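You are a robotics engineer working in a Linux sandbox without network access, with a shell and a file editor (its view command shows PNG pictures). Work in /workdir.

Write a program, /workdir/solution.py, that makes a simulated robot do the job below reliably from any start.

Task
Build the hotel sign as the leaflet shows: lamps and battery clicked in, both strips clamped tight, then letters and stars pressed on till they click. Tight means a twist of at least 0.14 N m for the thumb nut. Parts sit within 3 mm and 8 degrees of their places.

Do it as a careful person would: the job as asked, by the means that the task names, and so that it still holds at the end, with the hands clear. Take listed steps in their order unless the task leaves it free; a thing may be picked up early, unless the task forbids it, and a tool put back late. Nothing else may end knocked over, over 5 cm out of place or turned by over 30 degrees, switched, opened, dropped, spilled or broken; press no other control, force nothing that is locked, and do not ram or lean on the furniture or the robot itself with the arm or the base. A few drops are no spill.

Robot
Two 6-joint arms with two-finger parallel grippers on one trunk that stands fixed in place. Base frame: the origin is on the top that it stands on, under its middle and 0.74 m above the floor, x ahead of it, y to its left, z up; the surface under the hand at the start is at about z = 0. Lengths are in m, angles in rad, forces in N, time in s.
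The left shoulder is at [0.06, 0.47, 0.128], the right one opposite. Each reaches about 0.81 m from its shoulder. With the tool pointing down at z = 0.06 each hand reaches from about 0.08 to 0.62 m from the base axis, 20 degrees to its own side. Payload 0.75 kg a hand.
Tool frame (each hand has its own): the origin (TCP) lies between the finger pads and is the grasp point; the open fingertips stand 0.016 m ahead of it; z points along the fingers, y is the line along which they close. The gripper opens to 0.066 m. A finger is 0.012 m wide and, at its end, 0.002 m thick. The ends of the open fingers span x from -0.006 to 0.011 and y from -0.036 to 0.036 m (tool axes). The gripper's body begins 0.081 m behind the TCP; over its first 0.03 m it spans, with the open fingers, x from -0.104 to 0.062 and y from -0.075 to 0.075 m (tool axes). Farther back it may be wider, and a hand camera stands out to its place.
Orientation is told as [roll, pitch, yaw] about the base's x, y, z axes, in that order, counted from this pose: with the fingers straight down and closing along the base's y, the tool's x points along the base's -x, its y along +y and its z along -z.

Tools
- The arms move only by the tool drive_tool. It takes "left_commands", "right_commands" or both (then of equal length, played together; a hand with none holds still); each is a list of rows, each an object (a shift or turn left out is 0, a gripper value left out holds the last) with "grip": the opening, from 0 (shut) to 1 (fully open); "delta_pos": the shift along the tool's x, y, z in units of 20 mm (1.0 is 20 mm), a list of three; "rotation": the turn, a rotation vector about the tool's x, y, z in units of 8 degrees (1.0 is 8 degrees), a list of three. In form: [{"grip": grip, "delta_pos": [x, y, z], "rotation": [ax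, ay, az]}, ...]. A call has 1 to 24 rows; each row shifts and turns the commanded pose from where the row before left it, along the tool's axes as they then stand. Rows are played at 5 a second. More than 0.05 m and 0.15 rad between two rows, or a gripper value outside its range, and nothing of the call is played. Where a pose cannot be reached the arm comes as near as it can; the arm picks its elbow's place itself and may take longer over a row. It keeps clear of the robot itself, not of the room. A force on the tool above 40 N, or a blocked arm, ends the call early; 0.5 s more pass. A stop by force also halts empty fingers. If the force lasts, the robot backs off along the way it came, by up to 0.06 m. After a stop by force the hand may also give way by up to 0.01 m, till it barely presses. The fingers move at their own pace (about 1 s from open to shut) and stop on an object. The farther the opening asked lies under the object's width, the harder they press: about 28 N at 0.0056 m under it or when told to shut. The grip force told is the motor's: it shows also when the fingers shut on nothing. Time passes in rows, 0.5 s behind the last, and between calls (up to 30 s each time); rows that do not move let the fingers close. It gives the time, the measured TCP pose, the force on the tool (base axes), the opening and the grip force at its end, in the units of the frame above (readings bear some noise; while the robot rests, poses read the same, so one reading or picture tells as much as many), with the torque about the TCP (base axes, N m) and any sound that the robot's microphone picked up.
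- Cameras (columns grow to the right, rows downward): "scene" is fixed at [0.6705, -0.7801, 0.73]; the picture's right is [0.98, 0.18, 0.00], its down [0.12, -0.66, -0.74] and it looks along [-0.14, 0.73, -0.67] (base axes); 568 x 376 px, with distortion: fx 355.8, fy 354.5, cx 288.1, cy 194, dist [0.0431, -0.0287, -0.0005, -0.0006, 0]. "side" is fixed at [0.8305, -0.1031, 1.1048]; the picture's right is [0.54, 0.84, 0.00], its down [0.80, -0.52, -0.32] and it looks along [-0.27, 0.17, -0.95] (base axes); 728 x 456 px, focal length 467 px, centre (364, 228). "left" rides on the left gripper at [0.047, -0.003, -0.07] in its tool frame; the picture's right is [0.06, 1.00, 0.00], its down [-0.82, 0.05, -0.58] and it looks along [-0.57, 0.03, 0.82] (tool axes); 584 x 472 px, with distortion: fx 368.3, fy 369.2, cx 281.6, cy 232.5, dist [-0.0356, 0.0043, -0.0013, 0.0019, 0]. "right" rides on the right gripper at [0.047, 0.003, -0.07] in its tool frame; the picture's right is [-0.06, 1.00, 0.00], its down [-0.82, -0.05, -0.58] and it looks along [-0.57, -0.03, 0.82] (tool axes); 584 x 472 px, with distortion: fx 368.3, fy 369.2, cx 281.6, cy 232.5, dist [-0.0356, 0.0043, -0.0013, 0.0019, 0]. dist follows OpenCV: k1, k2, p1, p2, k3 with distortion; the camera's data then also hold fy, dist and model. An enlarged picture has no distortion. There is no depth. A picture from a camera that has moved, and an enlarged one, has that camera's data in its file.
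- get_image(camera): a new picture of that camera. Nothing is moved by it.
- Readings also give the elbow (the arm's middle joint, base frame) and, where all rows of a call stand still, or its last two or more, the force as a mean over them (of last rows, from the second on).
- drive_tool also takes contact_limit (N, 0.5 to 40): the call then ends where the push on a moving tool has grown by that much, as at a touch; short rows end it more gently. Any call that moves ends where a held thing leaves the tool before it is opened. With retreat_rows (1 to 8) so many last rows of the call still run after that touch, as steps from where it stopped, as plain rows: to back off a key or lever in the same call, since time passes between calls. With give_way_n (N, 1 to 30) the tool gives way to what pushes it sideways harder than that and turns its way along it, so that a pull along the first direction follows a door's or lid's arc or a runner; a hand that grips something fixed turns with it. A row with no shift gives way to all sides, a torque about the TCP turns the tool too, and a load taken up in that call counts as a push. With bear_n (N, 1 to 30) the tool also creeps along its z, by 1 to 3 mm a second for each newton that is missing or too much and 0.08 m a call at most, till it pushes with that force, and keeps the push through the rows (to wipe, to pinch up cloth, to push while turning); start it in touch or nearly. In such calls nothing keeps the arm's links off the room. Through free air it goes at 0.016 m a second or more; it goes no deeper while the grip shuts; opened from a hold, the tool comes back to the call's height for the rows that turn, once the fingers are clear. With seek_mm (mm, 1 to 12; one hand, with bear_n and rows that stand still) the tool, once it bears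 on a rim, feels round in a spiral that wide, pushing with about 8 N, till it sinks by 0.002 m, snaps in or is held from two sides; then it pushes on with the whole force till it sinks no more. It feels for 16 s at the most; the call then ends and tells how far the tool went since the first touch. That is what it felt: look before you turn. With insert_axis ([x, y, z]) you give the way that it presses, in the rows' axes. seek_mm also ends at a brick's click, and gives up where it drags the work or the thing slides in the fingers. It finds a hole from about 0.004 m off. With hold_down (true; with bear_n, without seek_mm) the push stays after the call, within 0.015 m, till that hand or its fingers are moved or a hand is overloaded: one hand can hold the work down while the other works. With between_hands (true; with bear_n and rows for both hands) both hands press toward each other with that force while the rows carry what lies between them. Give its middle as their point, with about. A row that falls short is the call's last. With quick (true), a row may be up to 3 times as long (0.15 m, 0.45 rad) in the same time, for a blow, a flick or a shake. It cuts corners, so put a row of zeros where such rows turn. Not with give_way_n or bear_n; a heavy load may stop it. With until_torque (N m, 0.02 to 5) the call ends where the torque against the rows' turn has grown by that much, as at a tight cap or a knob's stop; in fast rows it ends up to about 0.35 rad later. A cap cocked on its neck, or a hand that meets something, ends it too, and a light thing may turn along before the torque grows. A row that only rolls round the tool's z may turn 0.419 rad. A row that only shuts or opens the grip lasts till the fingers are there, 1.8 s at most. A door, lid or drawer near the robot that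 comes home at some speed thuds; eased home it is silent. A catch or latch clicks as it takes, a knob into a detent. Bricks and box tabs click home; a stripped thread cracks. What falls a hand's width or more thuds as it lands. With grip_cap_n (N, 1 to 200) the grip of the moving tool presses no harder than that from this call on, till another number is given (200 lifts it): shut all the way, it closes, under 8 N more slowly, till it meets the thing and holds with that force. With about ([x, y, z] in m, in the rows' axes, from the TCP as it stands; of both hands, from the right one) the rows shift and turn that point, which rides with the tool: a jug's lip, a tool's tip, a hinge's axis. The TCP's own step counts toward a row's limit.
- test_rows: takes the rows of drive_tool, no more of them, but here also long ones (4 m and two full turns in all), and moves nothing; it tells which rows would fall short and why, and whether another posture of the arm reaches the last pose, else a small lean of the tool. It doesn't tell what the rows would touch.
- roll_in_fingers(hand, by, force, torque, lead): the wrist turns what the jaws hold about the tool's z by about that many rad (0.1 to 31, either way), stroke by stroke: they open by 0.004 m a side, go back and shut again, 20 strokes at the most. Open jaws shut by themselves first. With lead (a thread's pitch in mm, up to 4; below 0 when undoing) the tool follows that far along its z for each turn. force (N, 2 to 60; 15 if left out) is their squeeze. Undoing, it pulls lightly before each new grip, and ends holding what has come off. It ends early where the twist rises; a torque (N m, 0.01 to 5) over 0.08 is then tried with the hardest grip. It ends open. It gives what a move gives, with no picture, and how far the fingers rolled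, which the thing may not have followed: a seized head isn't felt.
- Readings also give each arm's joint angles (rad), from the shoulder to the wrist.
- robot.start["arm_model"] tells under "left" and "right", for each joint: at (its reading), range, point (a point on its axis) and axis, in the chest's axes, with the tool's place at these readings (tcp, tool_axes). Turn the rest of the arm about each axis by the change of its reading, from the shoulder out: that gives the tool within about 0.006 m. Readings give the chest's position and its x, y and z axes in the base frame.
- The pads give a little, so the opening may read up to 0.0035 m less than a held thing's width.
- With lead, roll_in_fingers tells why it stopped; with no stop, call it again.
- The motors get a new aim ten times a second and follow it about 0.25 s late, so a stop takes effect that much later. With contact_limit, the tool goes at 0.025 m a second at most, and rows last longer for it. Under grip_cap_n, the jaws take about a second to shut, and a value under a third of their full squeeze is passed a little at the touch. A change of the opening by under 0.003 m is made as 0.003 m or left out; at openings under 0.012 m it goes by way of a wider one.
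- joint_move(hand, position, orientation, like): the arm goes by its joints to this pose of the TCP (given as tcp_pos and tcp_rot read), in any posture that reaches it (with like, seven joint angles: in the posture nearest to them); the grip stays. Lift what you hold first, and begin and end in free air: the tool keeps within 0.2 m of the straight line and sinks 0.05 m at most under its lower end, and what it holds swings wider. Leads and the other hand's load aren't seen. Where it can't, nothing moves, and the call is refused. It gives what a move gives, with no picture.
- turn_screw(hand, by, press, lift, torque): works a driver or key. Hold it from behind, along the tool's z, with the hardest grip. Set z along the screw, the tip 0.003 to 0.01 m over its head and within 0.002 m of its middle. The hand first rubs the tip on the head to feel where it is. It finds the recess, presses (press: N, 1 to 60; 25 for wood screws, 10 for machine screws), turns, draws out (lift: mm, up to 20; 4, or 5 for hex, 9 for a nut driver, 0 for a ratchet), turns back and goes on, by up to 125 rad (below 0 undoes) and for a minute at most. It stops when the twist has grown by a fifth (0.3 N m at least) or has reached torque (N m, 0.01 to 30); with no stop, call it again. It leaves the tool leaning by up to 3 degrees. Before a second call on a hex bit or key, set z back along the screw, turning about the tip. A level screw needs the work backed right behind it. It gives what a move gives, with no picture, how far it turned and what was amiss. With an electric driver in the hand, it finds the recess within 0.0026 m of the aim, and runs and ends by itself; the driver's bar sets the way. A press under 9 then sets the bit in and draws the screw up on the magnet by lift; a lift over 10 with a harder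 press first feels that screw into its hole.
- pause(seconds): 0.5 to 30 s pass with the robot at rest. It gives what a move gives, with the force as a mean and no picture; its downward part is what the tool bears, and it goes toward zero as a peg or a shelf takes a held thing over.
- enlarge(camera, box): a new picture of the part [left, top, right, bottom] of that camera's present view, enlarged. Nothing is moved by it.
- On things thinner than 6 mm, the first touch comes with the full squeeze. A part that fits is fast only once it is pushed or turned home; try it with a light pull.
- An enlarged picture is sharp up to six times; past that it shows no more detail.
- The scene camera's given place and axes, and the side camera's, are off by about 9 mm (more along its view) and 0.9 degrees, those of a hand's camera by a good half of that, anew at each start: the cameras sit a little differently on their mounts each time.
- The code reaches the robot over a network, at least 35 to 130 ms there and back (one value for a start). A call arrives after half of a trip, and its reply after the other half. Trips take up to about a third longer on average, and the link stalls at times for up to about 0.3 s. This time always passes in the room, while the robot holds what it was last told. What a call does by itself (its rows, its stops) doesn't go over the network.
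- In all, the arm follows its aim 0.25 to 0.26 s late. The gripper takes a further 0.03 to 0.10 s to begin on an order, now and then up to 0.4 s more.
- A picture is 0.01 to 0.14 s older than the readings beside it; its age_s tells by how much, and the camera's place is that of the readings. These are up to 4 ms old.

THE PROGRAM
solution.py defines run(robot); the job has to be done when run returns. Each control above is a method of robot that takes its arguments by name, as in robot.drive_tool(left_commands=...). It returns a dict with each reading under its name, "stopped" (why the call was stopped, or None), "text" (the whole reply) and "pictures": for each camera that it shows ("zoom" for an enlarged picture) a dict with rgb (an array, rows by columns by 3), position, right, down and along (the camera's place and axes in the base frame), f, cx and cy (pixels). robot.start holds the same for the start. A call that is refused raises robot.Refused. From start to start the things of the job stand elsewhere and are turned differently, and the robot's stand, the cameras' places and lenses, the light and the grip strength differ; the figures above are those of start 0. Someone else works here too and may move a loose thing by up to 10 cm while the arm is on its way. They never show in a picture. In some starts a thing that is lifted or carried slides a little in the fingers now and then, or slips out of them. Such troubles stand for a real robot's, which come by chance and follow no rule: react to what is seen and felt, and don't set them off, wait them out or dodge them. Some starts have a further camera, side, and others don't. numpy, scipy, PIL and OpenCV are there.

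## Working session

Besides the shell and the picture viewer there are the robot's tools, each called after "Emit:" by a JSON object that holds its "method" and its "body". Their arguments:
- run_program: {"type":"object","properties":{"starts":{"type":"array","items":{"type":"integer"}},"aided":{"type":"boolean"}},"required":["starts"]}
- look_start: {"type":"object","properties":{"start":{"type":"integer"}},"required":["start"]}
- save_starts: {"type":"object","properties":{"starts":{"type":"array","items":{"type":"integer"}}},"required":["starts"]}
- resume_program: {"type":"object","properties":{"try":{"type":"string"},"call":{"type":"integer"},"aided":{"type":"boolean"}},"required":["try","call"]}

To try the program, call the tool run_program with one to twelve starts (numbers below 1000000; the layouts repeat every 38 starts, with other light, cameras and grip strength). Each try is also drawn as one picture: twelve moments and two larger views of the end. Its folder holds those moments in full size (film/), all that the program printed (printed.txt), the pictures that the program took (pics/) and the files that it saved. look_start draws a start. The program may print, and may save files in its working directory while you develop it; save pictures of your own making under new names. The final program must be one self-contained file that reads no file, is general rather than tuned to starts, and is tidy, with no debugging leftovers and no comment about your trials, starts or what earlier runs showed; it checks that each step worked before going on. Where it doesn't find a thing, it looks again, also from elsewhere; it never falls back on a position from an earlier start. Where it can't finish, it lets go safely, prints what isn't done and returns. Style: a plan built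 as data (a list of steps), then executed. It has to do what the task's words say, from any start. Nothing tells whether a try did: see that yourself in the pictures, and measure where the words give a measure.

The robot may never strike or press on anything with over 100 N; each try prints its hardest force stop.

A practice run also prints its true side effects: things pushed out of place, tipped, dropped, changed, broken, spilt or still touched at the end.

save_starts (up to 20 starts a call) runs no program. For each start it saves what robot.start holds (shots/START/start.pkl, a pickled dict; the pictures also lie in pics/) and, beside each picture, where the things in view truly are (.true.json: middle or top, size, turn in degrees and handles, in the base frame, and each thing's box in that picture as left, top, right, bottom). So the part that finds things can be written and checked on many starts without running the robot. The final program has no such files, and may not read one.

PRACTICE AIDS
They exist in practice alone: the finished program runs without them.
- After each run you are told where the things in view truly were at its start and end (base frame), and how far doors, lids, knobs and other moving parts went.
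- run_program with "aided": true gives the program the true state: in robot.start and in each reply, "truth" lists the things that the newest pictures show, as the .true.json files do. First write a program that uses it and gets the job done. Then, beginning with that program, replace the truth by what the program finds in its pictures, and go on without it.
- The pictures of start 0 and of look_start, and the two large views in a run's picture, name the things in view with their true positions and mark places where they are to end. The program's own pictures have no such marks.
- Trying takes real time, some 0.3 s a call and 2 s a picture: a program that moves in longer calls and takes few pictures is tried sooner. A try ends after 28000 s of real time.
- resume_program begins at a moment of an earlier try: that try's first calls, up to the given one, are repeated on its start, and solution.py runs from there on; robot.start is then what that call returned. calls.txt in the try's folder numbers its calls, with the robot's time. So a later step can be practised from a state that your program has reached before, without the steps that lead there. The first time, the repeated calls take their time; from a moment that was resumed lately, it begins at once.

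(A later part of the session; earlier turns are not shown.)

```bash
cd /workdir && cat src/h_plan.py
```

```text
# ---------------------------------------------------------------- choosing grips and ways

def either_height(*grips):
    return [(x, y, z, way, width, dislike + extra) for x, y, way, width, dislike in grips
            for z, extra in ((5, 0), (7, 0.3))]


# Where the fingertips go (mm), the direction in which they close (degrees), the width, the dislike.
STRIP_GRIPS = [(0, 0, -3, 90, 50, 0), (0, 0, 0.3, 90, 50, 1)]
CASE_GRIPS = [(x, 0, 12, 90, 26, 0) for x in (-105, -55, 0, 55, 105)] \
    + [(x, y, 13, 0, 21, 0.3) for x in (-131.5, 131.5) for y in (-ROW, ROW)]
GRIPS = {
    "lamp": either_height((0, 0, 90, 18, 0), (0, 0, 0, 42, 0.2)),
    "battery": either_height((0, 0, 90, 28, 0), (0, 0, 0, 56, 0.3)),
    "letter strip": STRIP_GRIPS,
    "star strip": STRIP_GRIPS,
    "bar": [(0, 0, -2.5, 0, 20, 0), (0, 0, -0.5, 0, 20, 0.4), (0, 0, 1.5, 0, 20, 0.8)],
    "nut": [(0, 0, 4, way, 22, 0) for way in range(0, 180, 30)],
    "H": either_height((0, 0, 0, 34, 0), (-12, 0, 90, 40, 2), (12, 0, 90, 40, 2)),
    "O": either_height((0, 0, 0, 34, 0), (0, 0, 90, 40, 0.1)),
    "T": either_height((0, 0, 90, 40, 0), (0, 0, 0, 10, 0.2)),
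    "E": either_height((-10, 0, 90, 40, 0), (-2.5, 0, 0, 29, 0.6)),
    "L": either_height((-11, 0, 90, 40, 0), (-12, 2, 0, 10, 0.2)),
    "star": [(3 * math.cos(way * DEG), 3 * math.sin(way * DEG), z, way, 32, dislike)
             for way in range(90, 450, 72) for z, dislike in ((3.5, 0), (5, 0.4))],
}
LAID = RAILED + ("nut",)
LEANS = np.array([0, 8, 15, 22, 28, 33, 37, 40, 43, 46, 55, 62, 70])
WOBBLES = np.array([(4, 3), (4, -3), (-4, 3), (-4, -3)]) * DEG
RELAY, DRAG = 1.5, 2.0
STRIDE, FOOTING = 0.015, 0.13
OUTLINE = Shape(14).mark(box(-142, 142, -61, 61), 15, ANY).solid(box(0, 1, 0, 1), 0).done().point
SPIN, NUT_GRIP = np.arange(-2.8, 2.81, 0.2), 7.5 * MM


def holds_of(grips, most=46):
    """Frames of the tool on a thing, with the width and the dislike of each."""
    x, y, z, way, width, dislike = np.array(grips, float).T
    leans = LEANS[LEANS <= most] * DEG
    k, flip, lean = every(np.arange(len(x)), (-90, 90), np.r_[-leans[1:], leans])
    T = tool_at(stack(x[k], y[k], z[k] + 4 * np.abs(np.sin(lean))) * MM, (way[k] + flip) * DEG, lean)
    return shifted(T, T[:, :3, 2] * (3.5 * MM, 3.5 * MM, 0)), width[k] * MM, dislike[k]


def firmness(kind, holds, slack=0.0):
    """How little these holds are liked for setting a thing in; infinite where they aren't a proper grip."""
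    x, y, z, way, _, dislike = np.array(GRIPS[kind], float).T
    pad = apply(holds, [TIP - UP * 3.5 * MM])[:, 0] / MM
    closing = np.c_[np.cos(way * DEG), np.sin(way * DEG), 0 * way]
    if kind == "nut":
        square, aside = np.abs(holds[:, 2:3, 1]) < 0.1, np.linalg.norm(pad[:, :2], axis=1, keepdims=True) + 0 * x
    else:
        square = np.abs(holds[:, :3, 1] @ closing.T) > math.cos((7 + slack) * DEG)
        aside = np.abs((pad[:, :1] - x) * closing[:, 1] - (pad[:, 1:2] - y) * closing[:, 0])
    along, higher = aside < 5.5 + slack + 8 * (kind in RAILED), np.abs(pad[:, 2:] - 3.2 - z)
    return np.where(square & along & (higher < 3.2 + slack / 2 + 2.3 * (kind in LAID)), dislike, np.inf).min(1)


def sticking_out(holds):
    """How far the fingertips stand out below a thing with each of these holds."""
    return np.maximum(-apply(holds, np.array(FINGER[:2]) * MM)[..., 2].min(-1), 0)


def turns_of(kind):
    fold = SYMMETRY.get(kind, 1)
    return flat(0, 0, 0, np.arange(fold) * TURN / fold)


def rocks_of(shape, angle):
    """Ways to set a thing down on an edge, tilted by this angle, from where it falls flat by itself."""
    rocks = frame(np.array([turn(a) for turn in (rx, ry) for a in (-angle, angle)]))
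    rocks = rocks[np.ptp(apply(rocks, shape.point)[..., 2], axis=1) < shape.top + 0.025][:4 if angle else 1]
    return shifted(rocks, -apply(rocks, shape.point)[..., 2:].min(1) * UP)


def onto(base, step):
    """Poses in the plane, as x, y and yaw, that lie at these steps from a base."""
    c, s = np.cos(base[..., 2]), np.sin(base[..., 2])
    return base + stack(c * step[..., 0] - s * step[..., 1], s * step[..., 0] + c * step[..., 1], step[..., 2])


def drags_of(grips):
    """Where the case goes, step by step, when it is dragged by each grip in each direction. The grip
    can't twist it against its friction, so it is given the turn that it takes by itself."""
    x, y = np.array(grips)[:, None, :2].transpose(2, 0, 1) * MM
    dx, dy = STRIDE * np.cos(np.arange(16) * TURN / 16), STRIDE * np.sin(np.arange(16) * TURN / 16)
    turn = (x * dy - y * dx) / (FOOTING ** 2 + x ** 2 + y ** 2)
    poses = [np.zeros(turn.shape + (3,))]
    for _ in range(15):
        poses.append(onto(poses[-1], onto(stack(x + dx, y + dy, turn), stack(-x, -y, 0.0))))
    return np.stack(poses[1:], 2)


def apart(A, B):
    """How far the ends of the case lie from each other in these two poses."""
    ends = np.array([(-END, 0, 0), (END, 0, 0)]) * MM
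    return np.linalg.norm(apply(A, ends) - apply(B, ends), axis=-1).max(-1)


def beside(cases, point):
    """How far a point lies from the outline of the case in each of these poses."""
    local = ((point - cases[..., None, :3, 3]) @ cases[..., :3, :2])[..., 0, :]
    return np.linalg.norm(np.maximum(np.abs(local) - SHAPES["case"].high, 0), axis=-1)


def longest_run(good):
    edges = np.flatnonzero(np.diff(np.r_[0, good, 0])).reshape(-1, 2)
    return slice(*max(edges, key=np.ptp, default=(0, 0)))


def reach(hand, T, opening, relief, height=CLEAR):
    """How awkward it is to come down to these poses of the tool."""
    lean = np.arccos(np.clip(-T[..., 2, 2], -1, 1)) / (30 * DEG)
    cost = relief.cost(hand, T, opening) + lean ** 2 * np.where(T[..., 2, 0] < 0, 0.7, 0.35)
    cost += 2 * np.abs(T[..., 2, 1])
    reached = np.isfinite(cost)
    cost[reached] += 0.3 * relief.cost(hand, above(T[reached], height), OPEN)
    return cost


class Ease:
    """A table of how awkward it is for a hand to grip at each place, for each direction in which the
    fingers close, and to turn a nut there. Only the leaflet counts as being in the way."""

    CORNER, CELL, FINE, WORST = np.array([0.225, -0.5]), 0.025, 4, 9.0

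    def __init__(self, hand, leaflets):
        x, y, way, lean = np.meshgrid(np.arange(22), np.arange(41), np.arange(24) * 15 * DEG,
                                      np.array([0, -15, 15, -28, 28, -37, 35]) * DEG, indexing="ij", sparse=True)
        relief, R = Relief(leaflets), tool_at((0, 0, 0), way + TURN / 4, lean)
        tips = stack(x, y, 0) * self.CELL + np.r_[self.CORNER, 0.025]
        cost = np.array([reach(hand, shifted(R[0], row), 45 * MM, relief) for row in tips])
        upright = cost[..., 0]
        share = np.isfinite(upright).mean(-1)
        spin = np.where(share > 0.33, 2 * upright.min(-1) + 2 * (1 - share), np.inf)
        cost = cost.min(-1).reshape(22, 41, 2, 12).min(2)
        table = np.minimum(np.dstack([cost, cost.min(-1), spin]), self.WORST).astype(np.float32)
        self.table = ndimage.zoom(table, [((n - 1) * self.FINE + 1) / n for n in (22, 41)] + [1], order=1)

    def at(self, xy, column):
        i, j = np.moveaxis(np.rint((xy[..., :2] - self.CORNER) * (self.FINE / self.CELL)).astype(int), -1, 0)
        inside = (i >= 0) & (i < self.table.shape[0]) & (j >= 0) & (j < self.table.shape[1])
        return np.where(inside, self.table[i * inside, j * inside, column], self.WORST)

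    def grip(self, xy, way=None):
        return self.at(xy, 12 if way is None else np.rint(way / (15 * DEG)).astype(int) % 12)

    def spin(self, xy):
        return self.at(xy, 13)


class Planner(Scout):
    """Weighs grips, places to put a thing down on its way, and places for the case."""

    def __init__(self, robot):
        super().__init__(robot)
        self.ease, self.failed = {}, []

    def look_round(self):
        self.survey()
        self.ease = {hand: Ease(hand, self.world.of("leaflet")) for hand in self.hands}

    def on_case(self, point):
        return beside(self.case.pose, point) == 0

    def picks(self, hand, thing):
        """Poses of the tool for taking a thing, with their openings, widths and costs."""
        toppled = tilt_of(thing.pose) > TOPPLED
        holds, width, dislike = holds_of(GRIPS[thing.kind], 70 if toppled else 46)
        ways = [(thing.pose, 15 * MM, 0), (thing.pose, 7 * MM, 0.5)]
        if not toppled and thing.kind not in RAILED:
            upright = flat(*thing.middle[:2], thing.pose[2, 3], yaw_of(thing.pose))
            nearer = unit((hand.shoulder - thing.middle) * (1, 1, 0)) * MM
            ways += [(shifted(upright, short * nearer) @ flat(0, 0, 0, twist * DEG), 22 * MM,
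                      0.6 + abs(twist) / 15 + short / 4) for twist in (-30, -15, 0, 15, 30) for short in (0, 7)]
        T = np.concatenate([pose @ holds for pose, _, _ in ways])
        opening = np.concatenate([np.minimum(width + extra, OPEN) for _, extra, _ in ways])
        cost = np.concatenate([0.3 * dislike + extra for _, _, extra in ways])
        P = apply(thing.pose, thing.shape.point)
        sunk = np.clip(np.percentile(self.world.ground().height(P) - P[:, 2], 95), 0, 3 * MM)
        cost += reach(hand, shifted(T, UP * sunk), opening, self.world.relief(thing), 0.04 if toppled else CLEAR)
        for failed in self.failed:
            near = np.linalg.norm(T[:, :3, 3] - failed[:3, 3], axis=1) < 0.03
            cost += 0.7 * near * (np.einsum("nij,ij", T[:, :3, :3], failed[:3, :3]) > 1 + 2 * math.cos(18 * DEG))
        good = np.isfinite(cost)
        return T[good], opening[good], np.tile(width, len(ways))[good], cost[good]

    def seating(self, hand, kind, holds, width, seat, relief):
        """Costs of setting a thing in with these holds, for each way round that it fits. Holds that are
        only planned come out a little otherwise, and a low camera is bad for pressing."""
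        cost = np.tile(firmness(kind, holds), (len(turns_of(kind)), 1))
        firm = np.isfinite(cost[0])
        lift = UP * (sticking_out(holds[firm])[:, None] + 2 * MM) * (kind in LAID)
        T = shifted(seat @ turns_of(kind)[:, None] @ holds[firm], lift)
        opening = np.broadcast_to(width[firm] + 4 * MM, T.shape[:2])
        extra = 2 * reach(hand, T, opening, relief) + 12 * np.minimum(T[..., 2, 0], 0) ** 2 * (kind not in LAID)
        good = np.isfinite(extra)
        for yaw, lean in WOBBLES if len(holds) > 1 else ():
            near = frame(rz(yaw) @ T[good, :3, :3] @ ry(lean), T[good, :3, 3] - UP * MM)
            extra[good] += 0.8 * np.isinf(relief.cost(hand, near, opening[good]))
        cost[:, firm] += extra
        return cost

    def spots(self, radius, *without):
        """Level places within the working area that have this much room round them."""
        relief = self.world.relief(*without)
        height = relief.maps[0] * np.float32(relief.STEP)
        even = cv2.morphologyEx(height, cv2.MORPH_GRADIENT, np.ones((3, 3))) < 1.5 * MM
        room = cv2.distanceTransform((even & (height < 9 * MM)).astype(np.uint8), cv2.DIST_L2, 3) * MM
        P = stack(*every(np.arange(0.30, 0.62, 0.0125), np.arange(-0.42, 0.43, 0.0125)), 0)
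        j, i = np.round((P[:, :2] - relief.corner) / MM).astype(int).T
        P[:, 2] = height[i, j]
        good = (room[i, j] > radius + 6 * MM) & (relief.from_leaflet(P) > radius + 0.02)
        return P[good], 20 * np.maximum(radius + 0.03 - room[i, j][good], 0)

    def footing(self, thing, poses, relief):
        """Those of these poses at which a thing would stand firmly, each raised to what bears it there."""
        shape = thing.shape
        P = stack(*every(*(np.arange(a + MM, b, 2.25 * MM) for a, b in zip(shape.low, shape.high))), 0.0)
        P = P[shape.height_at(P) > 0]
        P = P[::1 + len(P) // 400]
        z = relief.height(apply(poses, P), 2).max(1)
        borne = relief.height(apply(poses, P)) > z[:, None] - MM
        span = np.where(borne[..., None], (P - P.mean(0))[:, :2] @ ring(0, 0, 1, 8).T, 0).max(1)
        return shifted(poses, z[:, None] * UP)[span.min(1) > 6 * MM]

    def rests(self, giver, thing, seat):
        """Poses in which a hand may put a thing down, on the table or on the case, and what it costs
        to go on from each to the seat."""
        kind, relief, chosen = thing.kind, self.world.relief(thing), []
        places, tight = self.spots(min(norm(thing.shape.high), 0.032), thing)
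        for taker, count in zip(self.hands, (7, 12)):
            for k in np.argsort(self.ease[giver].grip(places) + self.ease[taker].grip(places) + tight):
                if len(chosen) < count and all(norm(places[k, :2] - c) > 0.03 for c in chosen):
                    chosen.append(places[k, :2])
        k, yaw = every(np.arange(len(chosen)), np.arange(18) * 20 * DEG)
        low = self.footing(thing, flat(*np.reshape(chosen, (-1, 2))[k].T, 0, yaw), relief)
        x, y, yaw = every(np.arange(-108, 109, 9) * MM, np.array([-ROW, 0, ROW]) * MM, np.arange(12) * 30 * DEG)
        high = self.footing(thing, self.case.pose @ flat(x, y, 0, yaw), relief)
        high = high[np.abs(high[:, 2, 3] / MM - RIM - STRIP / 2) < STRIP]
        high = high[np.argsort(sum(ease.grip(high[:, :3, 3]) for ease in self.ease.values()))[:90]]
        poses = np.concatenate([low[low[:, 2, 3] < 9 * MM], high])
        holds, width, _ = holds_of(GRIPS[kind], 40)
        sort = holds[:, 2, 0].round(2) + 3 * (sticking_out(holds) > 0)
        cost = np.full(len(poses), np.inf if seat is not None else 0.0)
        for hand in self.hands if seat is not None else ():
            last = self.seating(hand, kind, holds, width, seat, relief).min(0)
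            best = [i for like in np.unique(sort) for i in np.argsort(np.where(sort == like, last, np.inf))[:2]
                    if sort[i] == like and np.isfinite(last[i])]
            take = reach(hand, poses[:, None] @ holds[best], np.minimum(width[best] + 15 * MM, OPEN), relief)
            cost = np.minimum(cost, (take + last[best]).min(1, initial=np.inf))
        poses, cost = poses[np.isfinite(cost)], cost[np.isfinite(cost)]
        return poses, cost + RELAY + (1 if seat is not None else 3) * (poses[:, 2, 3] > 9 * MM)

    def onward(self, hand, thing, holds, width, before, seat, reluctance=0.0):
        """The best way on with one of these holds: its cost, the hold's index, the pose to bring the
        thing to, and the turn in its seat, which is None if that pose is only a rest."""
        relief, best = self.world.relief(thing), (np.inf, None, None, None)
        if seat is not None and len(holds):
            cost = before + self.seating(hand, thing.kind, holds, width, seat, relief)
            turn, k = np.unravel_index(cost.argmin(), cost.shape)
            if np.isfinite(cost.min()):
                best = cost.min(), k, seat @ turns_of(thing.kind)[turn], turns_of(thing.kind)[turn]
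        if len(holds) and best[0] > before.min() + RELAY + 0.5 + reluctance:
            rests, after = self.rests(hand, thing, seat)
            some = np.argsort(before)[:60]
            for angle in (0, 12, 25):
                rocks = rocks_of(thing.shape, angle * DEG)
                poses = shifted((rests[:, None] @ rocks).reshape(-1, 1, 4, 4), sticking_out(holds[some])[:, None] * UP)
                cost = reach(hand, poses @ holds[some], np.minimum(width[some] + 10 * MM, OPEN), relief)
                cost += before[some] + np.repeat(after, len(rocks))[:, None] + reluctance + angle / 10
                if cost.min(initial=np.inf) < best[0]:
                    rest, k = np.unravel_index(cost.argmin(), cost.shape)
                    best = cost.min(), some[k], poses[rest, k], None
                if np.isfinite(best[0]):
                    break
        return best

    def route(self, thing, seat):
        """The best start for bringing a thing to its seat: hand, pose of the tool and opening."""
        best = np.inf, (None, None, None)
        for hand in sorted(self.hands, key=lambda h: norm(h.shoulder - thing.middle)):
            T, opening, width, cost = self.picks(hand, thing)
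            cost += 0.1 * np.abs(hand.ik(T) - hand.q).max(1, initial=0)
            if cost.min(initial=np.inf) < best[0]:
                total, k, _, _ = self.onward(hand, thing, inv(thing.pose) @ T, width, cost, seat)
                if total < best[0]:
                    best = total, (hand, T[k], opening[k])
        return best[1]

    def spindle(self, hand, seat, relief):
        """Joint angles that turn the upright tool about a nut, as far as it is free to, and their cost."""
        q = np.tile(hand.ik(frame(DOWN, seat[:3, 3] + UP * (TIP[2] + NUT_GRIP))), (len(SPIN), 1))
        q[:, 5] = SPIN
        cost = relief.cost(hand, hand.fk(q), 34 * MM)
        run = longest_run(np.isfinite(cost))
        if run.stop - run.start < 8 or norm(hand.fk(q[0])[:2, 3] - seat[:2, 3]) > MM:
            return q[:0], np.inf
        return q[run], 2 * cost[run].mean() + 2 * (1 - len(cost[run]) / len(SPIN))

    # the case

    def case_grips(self):
        strips = [(x, seat[1, 3] / MM, RIM + 0.5, 90, 50, 0) for kind, seat in self.world.built
                  if kind in RAILED[:2] for x in (-95, -45, 0, 45, 95)]
        return strips or CASE_GRIPS

    def crowding(self, relief, xy, yaw):
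        """How close the case comes to other things at these places: 0 with room round it, 40 and more touching."""
        P = apply(flat(xy[..., 0], xy[..., 1], 0, yaw), OUTLINE)
        gap = relief.from_leaflet(P).min(-1)
        hits = [(relief.height(P, margin) > MM).any(-1) | (gap < 0.012 + MARGINS[margin] * MM) for margin in (1, 3, 5)]
        outside = (P[..., 0].min(-1) < 0.26) | (xy[..., 0] > 0.62) | (np.abs(P[..., 1]).max(-1) > 0.4)
        return 40 * hits[0] + 6 * (hits[1] | outside) + 0.5 * hits[2]

    def labour(self, jobs, xy, yaw):
        """How hard it is to set these parts in with the case at each of these places."""
        places, tight = self.spots(0.027, self.case)
        shared = np.min([sum(self.ease[hand].grip(places, way * DEG) for hand in self.hands)
                         for way in range(0, 180, 15)], 0) + tight
        cases = flat(xy[..., 0], xy[..., 1], 0, yaw)
        relay = RELAY + 1 + sum(ease.grip(xy) for ease in self.ease.values())
        for k in np.argsort(shared)[:200:3]:
            relay = np.where(beside(cases, places[k]) < 0.06, relay, np.minimum(relay, RELAY + shared[k]))
        total = 0
        for kind, seat in jobs:
            point, passing = (cases @ seat[:, 3])[..., :2], relay + 5 * (kind in RAILED[:2]) + (kind == "bar")
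            far = {hand: np.mean([ease.grip(t.middle) > 4 for t in self.world.of(kind)] or 0)
                   for hand, ease in self.ease.items()}
            ways = {way: dislike for _, _, _, way, _, dislike in sorted(GRIPS[kind], key=lambda g: -g[5])}
            total += np.min([2 * self.ease[hand].grip(point, yaw + way * DEG) + dislike + passing * far[hand]
                             for hand in self.hands for way, dislike in ways.items()], 0)
            if kind == "nut":
                total += 2 * np.min([self.ease[hand].spin(point) for hand in self.hands], 0)
            for thing in self.world.of(kind):
                if tilt_of(thing.pose) > TOPPLED and not self.on_case(thing.middle):
                    total += 60 * np.maximum(0.09 - beside(cases, thing.middle), 0)
        return total

    def case_moves(self, jobs, later, shunned):
        """Drags of the case that lead, in a few of them, to where these jobs are easier, best first.
        The jobs of later on count too, as the case is easier to shift than to turn."""
        relief, here, grips = self.world.relief(self.case), self.case.pose, self.case_grips()
        size, cell = np.array([45, 45, 48]), np.array([0.0125, 0.0125, TURN / 48])
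        start = np.r_[here[:2, 3], yaw_of(here)]
        grid = start + (stack(*np.indices(size)) - size // 2) * cell
        toll = np.array([self.crowding(relief, row[..., :2], row[..., 2]) for row in grid])
        free, goal = toll < (1 if (toll < 1).sum() > 300 else 7), np.full(size, np.inf)
        free[tuple(size // 2)] = True
        near = ndimage.maximum_filter(free, 3, mode="wrap")
        for some in [jobs] + later:
            labour = np.full(size, 200.0)
            labour[near] = self.labour(some, grid[near][:, :2], grid[near][:, 2])
            labour = np.where(free, ndimage.uniform_filter(labour, 3, mode="wrap"), 200)
            goal = np.where(free, labour, np.inf) if some is jobs else goal + np.minimum(
                labour, np.minimum(labour.min((0, 1)) + 2 * DRAG, labour.min() + 6 * DRAG))
        for pose in shunned:
            goal += 30 * (apart(flat(grid[..., 0], grid[..., 1], 0, grid[..., 2]), pose) < 0.035)
        slips, held = drags_of(grips), np.array(grips)[:, None, None, [0, 1, 3]] * (MM, MM, DEG)
        states, spent, first, best = start[None], np.zeros(1), None, {}
        for _ in range(4):
            ends = onto(states[:, None, None, None], slips)
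            index = np.rint((ends - start) / cell).astype(int) + size // 2
            index = np.ravel_multi_index(np.moveaxis(index, -1, 0), size, mode=("clip", "clip", "wrap"))
            tips = onto(ends, held)
            awkward = np.maximum.accumulate([ease.grip(tips, tips[..., 2]) for ease in self.ease.values()], -1).min(0)
            cost = DRAG + awkward * np.where(awkward > 4, 5, 0.7) + np.cumsum(0.03 + 0.05 * toll.ravel()[index], -1)
            cost = (spent[:, None, None, None] + cost).reshape(len(states), -1)
            first = np.arange(cost.size)[None] if first is None else np.broadcast_to(first[:, None], cost.shape)
            cost, first, index, ends = cost.ravel(), first.ravel(), index.ravel(), ends.reshape(-1, 3)
            total = cost + goal.ravel()[index]
            for k in np.argsort(total)[:3000]:
                best[first[k]] = min(total[k], best.get(first[k], np.inf))
            order = np.flatnonzero(np.isfinite(total))
            if not len(order):
                break
            order = order[np.argsort(cost[order])]
            coarse = np.ravel_multi_index(np.array(np.unravel_index(index[order], size)) // 2, size)
            order = order[np.unique(coarse, return_index=True)[1]]
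            order = order[np.argsort(cost[order] + 0.15 * goal.ravel()[index[order]])[:250]]
            states, spent, first = ends[order], cost[order], first[order]
        for action in sorted(best, key=best.get)[:80]:
            grip, way, last = np.unravel_index(action, slips.shape[:3])
            yield best[action] - goal[tuple(size // 2)], grips[grip], onto(start, slips[grip, way, :last + 1])

    def case_drag(self, jobs, later, shunned, gain):
        """The best drag that a hand can really make: hand, hold, width and the poses of the case; or None."""
        relief = self.world.relief(self.case)
        for loss, grip, path in self.case_moves(jobs, later, shunned):
            if -loss < gain:
                break
            crowding = self.crowding(relief, path[:, :2], path[:, 2])
            if crowding[2:].max(initial=0) < 40 and crowding[-1] <= max(crowding[0], 6.5):
                holds, width, _ = holds_of([grip], 40)
                poses, opening, options = flat(path[:, 0], path[:, 1], 0, path[:, 2]), min(width[0] + 12 * MM, OPEN), []
                for hand in self.hands:
                    cost = reach(hand, self.case.pose @ holds, opening, self.world.relief())
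                    for k in np.flatnonzero(np.isfinite(cost)):
                        T = poses @ holds[k]
                        if np.abs(np.diff(hand.ik(T), axis=0)).max(initial=0) < 1:
                            options.append((cost[k] + reach(hand, T, opening, relief).max(), hand, holds[k]))
                cost, hand, hold = min(options, key=lambda option: option[0], default=(np.inf, None, None))
                if np.isfinite(cost):
                    return hand, hold, width[0], poses
        return None
```

```bash
cd /workdir && sed -n 1,330p src/i_build.py
```

```text
# ---------------------------------------------------------------- handling the parts

# How far above its seat a part first meets its pegs, how far it is lowered from there, and below
# which height it is surely on them (mm).
ENTRY = {"lamp": (6.4, 4, 3.7), "battery": (6.4, 4, 3.7), "letter strip": (13, 7, 8), "star strip": (13, 7, 8),
         "bar": (20, 7, 6), "nut": (10.3, 8, 7.2), "star": (6.7, 4, 4.3), **dict.fromkeys(OUTLINES, (7, 4, 4.3))}
THUMB = {"O": [(-12, 0), (12, 0)], "E": [(-12, 0)], "L": [(-10, -2), (-2, -13), (-12, 5), (3, -15)]}
FEELING = np.vstack([np.zeros((3, 2)), ring(0, 0, 1.2, 6)[[0, 3, 1, 4, 2, 5]], np.zeros(2)]) * MM
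SCRUB = stack(np.linspace(-0.02, 0.02, 48), 0.024 * np.sin(np.arange(1, 49) * TURN / 6)).reshape(4, 12, 2)
PAD = frame(p=UP * 3.5 * MM - TIP)
STILL = spread((0.5, 0.3, 0.5), (0.5, 1, 0.5))
SLID = spread((3, 1.2, 3), (2, 7, 2.5))
NEAR = spread((1.5, 1.5, 1.5), (0.5, 0.5, 0.6))
SPINDLE = TIP - (0.5 * MM, 0, 0)
SNUG, TIGHT = 0.17, 0.27


class Builder(Planner):
    """The skills. Each checks its result and raises Trouble if that isn't as it should be."""

    def __init__(self, robot):
        super().__init__(robot)
        self.scene, self.trying, self.deeper = np.zeros(3), [], Counter()

    # seeing from near by

    def see_thing(self, hand, thing):
        before = thing.pose
        if not self.world.verify([hand.look()], thing):
            raise Trouble(f"the {thing.kind} isn't where it was")
        return offset(before, thing.pose)

    def see_stance(self, thing):
        """From above, a thing on its side looks alike either way round; so look at its top or its underside."""
        hand, face = self.nearer(thing.middle), thing.pose[:3, 2]
        x, y, _ = face * np.sign(face @ (thing.middle - hand.shoulder))
        for view in self.peek(hand, thing.middle, 0.17, 45 * DEG, math.atan2(y, x)):
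            poses = thing.pose, thing.pose @ frame(ry(math.pi), UP * thing.shape.top)
            fit = max((view.track(SHAPES[thing.kind], T, spread(3, 2)) for T in poses), key=lambda f: f.support)
            thing.pose = fit.pose

    def check_load(self, hand):
        if hand.width < hand.held - 3 * MM:
            raise Trouble(f"the {hand.load.kind} has slipped")

    def see_load(self, hand, doubt=STILL):
        """Find how the part lies in the fingers; gives the picture with that part blanked out."""
        self.check_load(hand)
        view, load = hand.look(), hand.load
        fit = view.track(load.shape, hand.pose @ hand.hold, carry(doubt, PAD @ hand.hold))
        if fit.support < max(0.55, hand.support - 0.1):
            slid = view.track(load.shape, hand.pose @ hand.hold, carry(doubt + 2 * SLID, PAD @ hand.hold), 5)
            fit = slid if slid.support > fit.support + 0.08 else fit
        if fit.support < 0.4:
            raise Trouble(f"the {load.kind} can't be made out in the fingers")
        hand.hold, hand.support, load.pose = inv(hand.pose) @ fit.pose, fit.support, fit.pose
        view.hide(load.hull(view))
        return view

    def see_seat(self, hand, view, kind, seat, anew=False):
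        """The frame of a seat, from the case and, for what goes on a strip, from that strip."""
        case = self.see_case(hand, view, NEAR * (4 if anew else 1), anew=anew)
        if case is None:
            raise Trouble("the case can't be made out")
        base = "star strip" if kind == "star" else "letter strip" if kind in OUTLINES else None
        if base:
            for other, place in self.world.built:
                if place[2, 3] > (RIM + 2) * MM:
                    view.hide(Thing(other, case @ place).hull(view))
            place = dict(self.world.built)[base]
            fit = view.fit(SHAPES[base], case @ place, spread((0.7, 0.7, 0.3), (0.1, 0.1, 0.2)), (4, 3, 2))
            case = fit.pose @ flat(0, -np.sign(place[1, 3]) * ROW * MM, -RIM * MM)
        return case @ seat

    def sight(self, hand, seat, anew=False):
        target = self.see_seat(hand, self.see_load(hand), hand.load.kind, seat, anew)
        hand.load.pose = hand.pose @ hand.hold
        return target

    # taking and putting down

    def come_down(self, hand, T, opening):
        hand.glide(T, grip=opening, step=0.015)
        for _ in range(3):
            miss = apply(T, TIP) - hand.tip
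            if hand.q[2] < STRETCHED:
                miss[2] = min(miss[2], 0)
            if hand.reply["stopped"] or norm(miss[:2]) < 1.3 * MM and abs(miss[2]) < 2 * MM:
                break
            hand.inch(hand.tip, miss)
        if hand.reply["stopped"] or hand.tip[2] > apply(T, TIP)[2] + 5 * MM:
            raise Trouble("the fingers met something on their way down")

    def pick(self, thing, seat):
        """Take a thing in the way that suits its seat best, and give the hand that has it."""
        self.scene, sure = thing.middle, False
        for k in range(6):
            if tilt_of(thing.pose) > TOPPLED and not sure:
                sure = True
                self.see_stance(thing)
            hand, T, opening = self.route(thing, seat)
            if not hand:
                if k:
                    raise OutOfReach(f"no way is seen to bring the {thing.kind} to its place")
                if not self.confirm(thing):
                    raise Trouble(f"the {thing.kind} isn't where it seemed to be")
                continue
            grip, self.trying = inv(thing.pose) @ T, [T]
            self.travel(hand, hovering(T, thing.middle))
            hand.spread()
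            change = self.see_thing(hand, thing)
            if norm(change[:3]) < 8 * MM and norm(change[3:]) < (6 + 3 * k) * DEG:
                hand.glide(above(thing.pose @ grip, 0.028))
                T, before = thing.pose @ grip, thing.middle
                change = self.see_thing(hand, thing)
                if norm(change[:2]) < 3.5 * MM and norm(change[3:]) < 30 * DEG:
                    break
        else:
            raise Trouble(f"the {thing.kind} doesn't lie as it seemed to")
        T = thing.pose @ grip if norm(change[3:]) < 5 * DEG else shifted(T, thing.middle - before)
        if opening < hand.width - 0.01:
            hand.grip(opening)
        self.come_down(hand, above(T, -self.deeper[thing.kind]), opening)
        hand.load, hand.hold, hand.support, thing.origin = thing, inv(hand.pose) @ thing.pose, 0.0, thing.pose
        hand.grip(0)
        hand.held = max(hand.width, 8 * MM, min(g[4] for g in GRIPS[thing.kind]) * MM / 2)
        self.check_load(hand)
        self.rise(hand, 0.11 if thing.kind in RAILED[:2] else CLEAR)
        askew = not np.isfinite(firmness(thing.kind, grip[None])[0])
        self.see_load(hand, SLID + askew * spread(1, (8, 4, 15)))
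        shallow = (apply(thing.origin @ inv(hand.hold), TIP) - apply(T, TIP))[2]
        self.deeper[thing.kind] = np.clip(self.deeper[thing.kind] + 0.7 * (shallow - 0.7 * MM), 0, 3.5 * MM)
        self.trying = []
        return hand

    def let_go(self, hand):
        """Open the fingers as far as there is room for, and draw the hand back."""
        thing, hand.load = hand.load, None
        openings = np.minimum(hand.width + np.array([16, 12, 8, 5]) * MM, OPEN)
        over, _ = self.world.relief(thing).gaps(hand, np.tile(above(hand.pose, 2 * MM), (4, 1, 1)), openings)
        hand.grip(openings[np.argmax(np.r_[over[1][:3] >= 0, True])])
        if thing:
            thing.pose = hand.pose @ hand.hold
        self.rise(hand)

    def put(self, hand, pose):
        thing, T = hand.load, pose @ inv(hand.hold)
        self.travel(hand, above(T, CLEAR))
        self.check_load(hand)
        self.scene = pose[:3, 3]
        if self.on_case(pose[:3, 3]):
            view, place = hand.look(), inv(self.case.pose) @ T
            view.hide(Thing(thing.kind, hand.pose @ hand.hold).hull(view))
            case = self.see_case(hand, view, NEAR * 4)
            T = T if case is None else case @ place
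        hand.glide(above(T, 0.03), above(T, 0.012))
        miss = apply(above(T, 0.012), TIP) - hand.tip
        if norm(miss[:2]) > 1.5 * MM:
            hand.inch(hand.tip, miss)
        hand.glide(above(T, -MM), step=0.004)
        self.let_go(hand)
        thing.pose = level(thing.pose, self.world.floor(thing.kind, level(thing.pose)))

    def fetch(self, kind, seat):
        """Get a part of this kind into a hand that can set it in; gives that hand and the seat as
        turned to suit it. On the way the part may be put down and taken anew."""
        if not self.world.of(kind):
            self.hunt(kind, self.home(kind), 41, True)
        if not self.world.of(kind):
            raise Trouble(f"no {kind} is to be found")
        thing = min(self.world.of(kind), key=lambda t: (
            not self.on_case(t.middle), t.misses, min(ease.grip(t.middle) for ease in self.ease.values())))
        thing.misses += 1
        for _ in range(4):
            hand = self.pick(thing, self.case.pose @ seat)
            _, _, pose, turn = self.onward(hand, thing, inv(hand.hold)[None], np.array([hand.width]), np.zeros(1),
                                           self.case.pose @ seat, 1.0)
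            if turn is not None:
                return hand, seat @ turn
            if pose is None:
                raise Trouble(f"the {kind} lies badly in the fingers")
            self.failed.append(thing.origin @ inv(hand.hold))
            self.put(hand, pose)
        raise OutOfReach(f"the {kind} doesn't get into a hand that reaches its place")

    # setting in

    def heights(self, thing, target):
        """How far the lowest and the highest corner of a part's underside are over its seat."""
        x, y = every(*np.array([thing.shape.low, thing.shape.high]).T * 0.7)
        z = apply(inv(target) @ thing.pose, stack(x, y, 0.0))[:, 2]
        return z.min(), z.max()

    def clearance(self, thing, target):
        return self.heights(thing, target)[0] - ENTRY[thing.kind][0] * MM

    def aim(self, hand, seat, target, aside):
        """Bring the part to where it comes down square on its pegs as the shoulder sinks; gives the
        seat's frame as seen then."""
        thing = hand.load
        for _ in range(6):
            middle, free = thing.pose[:3, 3], self.clearance(thing, target)
            arc, wanted = hand.levers(middle)[:3, 1], free if 1.5 * MM < free < 9 * MM else 5 * MM
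            miss = np.r_[(apply(target, np.r_[aside, 0]) - middle + wanted * arc / arc[2])[:2], wanted - free]
            turn = -yaw_of(inv(target) @ thing.pose) * (thing.kind != "nut")
            if norm(miss) + abs(turn) * norm(thing.shape.high) * 0.7 < 0.65 * MM:
                break
            hand.inch(middle, miss, turn)
            target = self.sight(hand, seat)
        return target

    def enter(self, hand, seat):
        """Thread the held part onto its pegs, pressing if it is one that clicks; gives the seat's frame."""
        thing, bias = hand.load, np.zeros(2)
        top, depth, down = np.array(ENTRY[thing.kind]) * MM
        self.travel(hand, above(self.case.pose @ seat @ inv(hand.hold), CLEAR))
        self.scene = apply(self.case.pose, seat[:3, 3])
        target = self.sight(hand, seat, anew=True)
        for attempt, feeling in enumerate(FEELING):
            askew = tilt_of(inv(target) @ thing.pose) > 3 * DEG or np.ptp(self.heights(thing, target)) > 4 * MM
            for height in (top + 0.02, top + 0.007) if askew or not attempt else ():
                T = above(target @ inv(hand.hold), height)
                if not np.isfinite(hand.strain(T)):
                    raise Trouble(f"the place of the {thing.kind} is no longer within reach")
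                hand.glide(T, step=0.015)
                target = self.sight(hand, seat)
            if not np.isfinite(firmness(thing.kind, inv(hand.hold)[None], 3)[0]):
                raise Trouble(f"the {thing.kind} has slid in the fingers")
            aside = bias + feeling
            target = self.aim(hand, seat, target, aside)
            hand.sink(thing.pose[:3, 3], self.heights(thing, target)[1] - top + depth)
            target = self.sight(hand, seat)
            if thing.kind == "nut" and (stands := self.heights(thing, target)[1]) > top - 2 * MM:
                self.scrub(hand, target)
                target = self.sight(hand, seat)
                if self.heights(thing, target)[1] < stands - 3 * MM:
                    return target
            if thing.kind not in LAID:
                square = norm((inv(target) @ thing.pose)[:2, 3] - aside) < 1.6 * MM
                most = min(26 + 3 * attempt, 37) if thing.kind in ("lamp", "battery") else 26
                self.press_held(hand, target, most if square else 13)
                if "snap" in hand.heard:
                    return target
            elif self.heights(thing, target)[1] < top - 2 * MM:
                height = max(down - 6 * MM, sticking_out(inv(hand.hold)[None])[0] - MM)
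                hand.glide(above(target @ inv(hand.hold), height), step=0.005)
            target = self.sight(hand, seat)
            if self.heights(thing, target)[1] < down:
                return target
            bias = self.misjudged(hand, target)
            hand.sink(thing.pose[:3, 3], self.clearance(thing, target) - 5 * MM)
            target = self.sight(hand, seat)
        raise Trouble(f"the {thing.kind} doesn't go on")

    def scrub(self, hand, target):
        """Rub a part that stands on top of its peg to and fro over it, lane by lane, till it drops on."""
        middle = hand.load.pose[:3, 3]
        wrist = hand.q[3:5] + np.linalg.solve(hand.levers(middle)[:2, 3:5], (target[:3, 3] - middle)[:2])
        for lanes in SCRUB:
            if hand.rub(wrist + lanes)["stopped"] or (hand.pose @ hand.hold)[2, 3] < middle[2] - 2 * MM:
                break
        hand.sink(middle, 4 * MM)

    def misjudged(self, hand, target):
        """A part that stands level on top of its pegs is at a known height. If it is seen at another, its
        distance from the camera is misjudged, and so it is seen this far beside its true place."""
        seen = inv(target) @ hand.load.pose
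        ray = seen[:3, 3] - (inv(target) @ hand.pose @ hand.mount)[:3, 3]
        error = np.clip(seen[2, 3] - ENTRY[hand.load.kind][0] * MM, -1.5 * MM, 3 * MM)
        return error * ray[:2] / ray[2] * (tilt_of(seen) < 4 * DEG)

    def press(self, hand, point, forces, stuck=lambda force: False):
        """Push a point of the tool down, harder and harder till the click, and keep the tool from tipping."""
        upright, extra, firmer = hand.pose[:3, :3], np.zeros(3), np.zeros(3)
        for force in forces:
            if "snap" in hand.heard or hand.reply["stopped"] or stuck(force):
                break
            tipped = rlog(upright @ hand.pose[:3, :3].T)
            firmer += 0.5 * tipped
            hand.bear(apply(hand.pose, point), UP * force + extra, tipped + firmer)
            extra += 0.6 * (UP * force - hand.force)
        hand.bear(apply(hand.pose, point), UP * 4, rlog(upright @ hand.pose[:3, :3].T) * ("snap" not in hand.heard))

    def press_held(self, hand, target, most):
        """Press the held part down, with more than this force only if it has begun to go onto its pegs."""
        def stuck(force):
            hand.load.pose = hand.pose @ hand.hold
            return force > most and self.heights(hand.load, target)[1] > ENTRY[hand.load.kind][2] * MM

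        self.press(hand, TIP, (13, 20, 26, 32, 37), stuck)

    def thumb(self, hand, thing, seat, spot, most):
        """Press on the top of a part that is on its pegs, with the lower edge of the shut fingertips."""
        target = self.see_laid(hand, thing, seat, 5.5 * MM)
        R, spot = (target @ inv(hand.hold))[:3, :3], np.r_[np.array(spot) * MM, thing.shape.top]
        edge = TIP + (np.clip(-R[2, 0] / (6 * DEG), -1, 1) * 5 * MM, 0, 0)
        hand.glide(frame(R, apply(thing.pose, spot) + UP * 0.02 - R @ edge), grip=32 * MM)
        self.see_laid(hand, thing, seat, 5.5 * MM)
        hand.grip(0)
        hand.glide(frame(R, apply(thing.pose, spot) + UP * 5 * MM - R @ edge), step=0.008)
        for _ in range(4):
            point = apply(hand.pose, edge)
            miss = apply(thing.pose, spot) + UP * 2 * MM - point
            if norm(miss * (1, 1, 0.5)) < 1.2 * MM:
                break
            hand.inch(point, miss)
        self.press(hand, edge, (13, 22, 30, most))
        self.rise(hand)

    def keep(self, thing, seat):
        self.world.things.remove(thing)
        self.expected[thing.kind] -= 1
        self.world.build(self.world.built + [(thing.kind, seat)])

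    # the steps

    def see_laid(self, hand, thing, seat, most):
        """Check that a part that was let go lies at most this high over its seat; gives the seat's frame."""
        if hand.width < 30 * MM or thing.kind in LAID:
            hand.spread()
        view, loose = hand.look(), spread((1, 1, 3), (1, 1, 0.5))
        fit = view.track(thing.shape, self.case.pose @ above(seat, max(most - 4 * MM, 0)), NEAR + loose)
        thing.pose = fit.pose
        view.hide(thing.hull(view))
        camera, target = view.camera, self.see_seat(hand, view, thing.kind, seat)
        thing.pose = view.camera @ inv(camera) @ fit.pose
        aside = norm((inv(target) @ thing.pose)[:2, 3])
        if fit.support < 0.5 or aside > 2.5 * MM or self.heights(thing, target)[1] > most:
```

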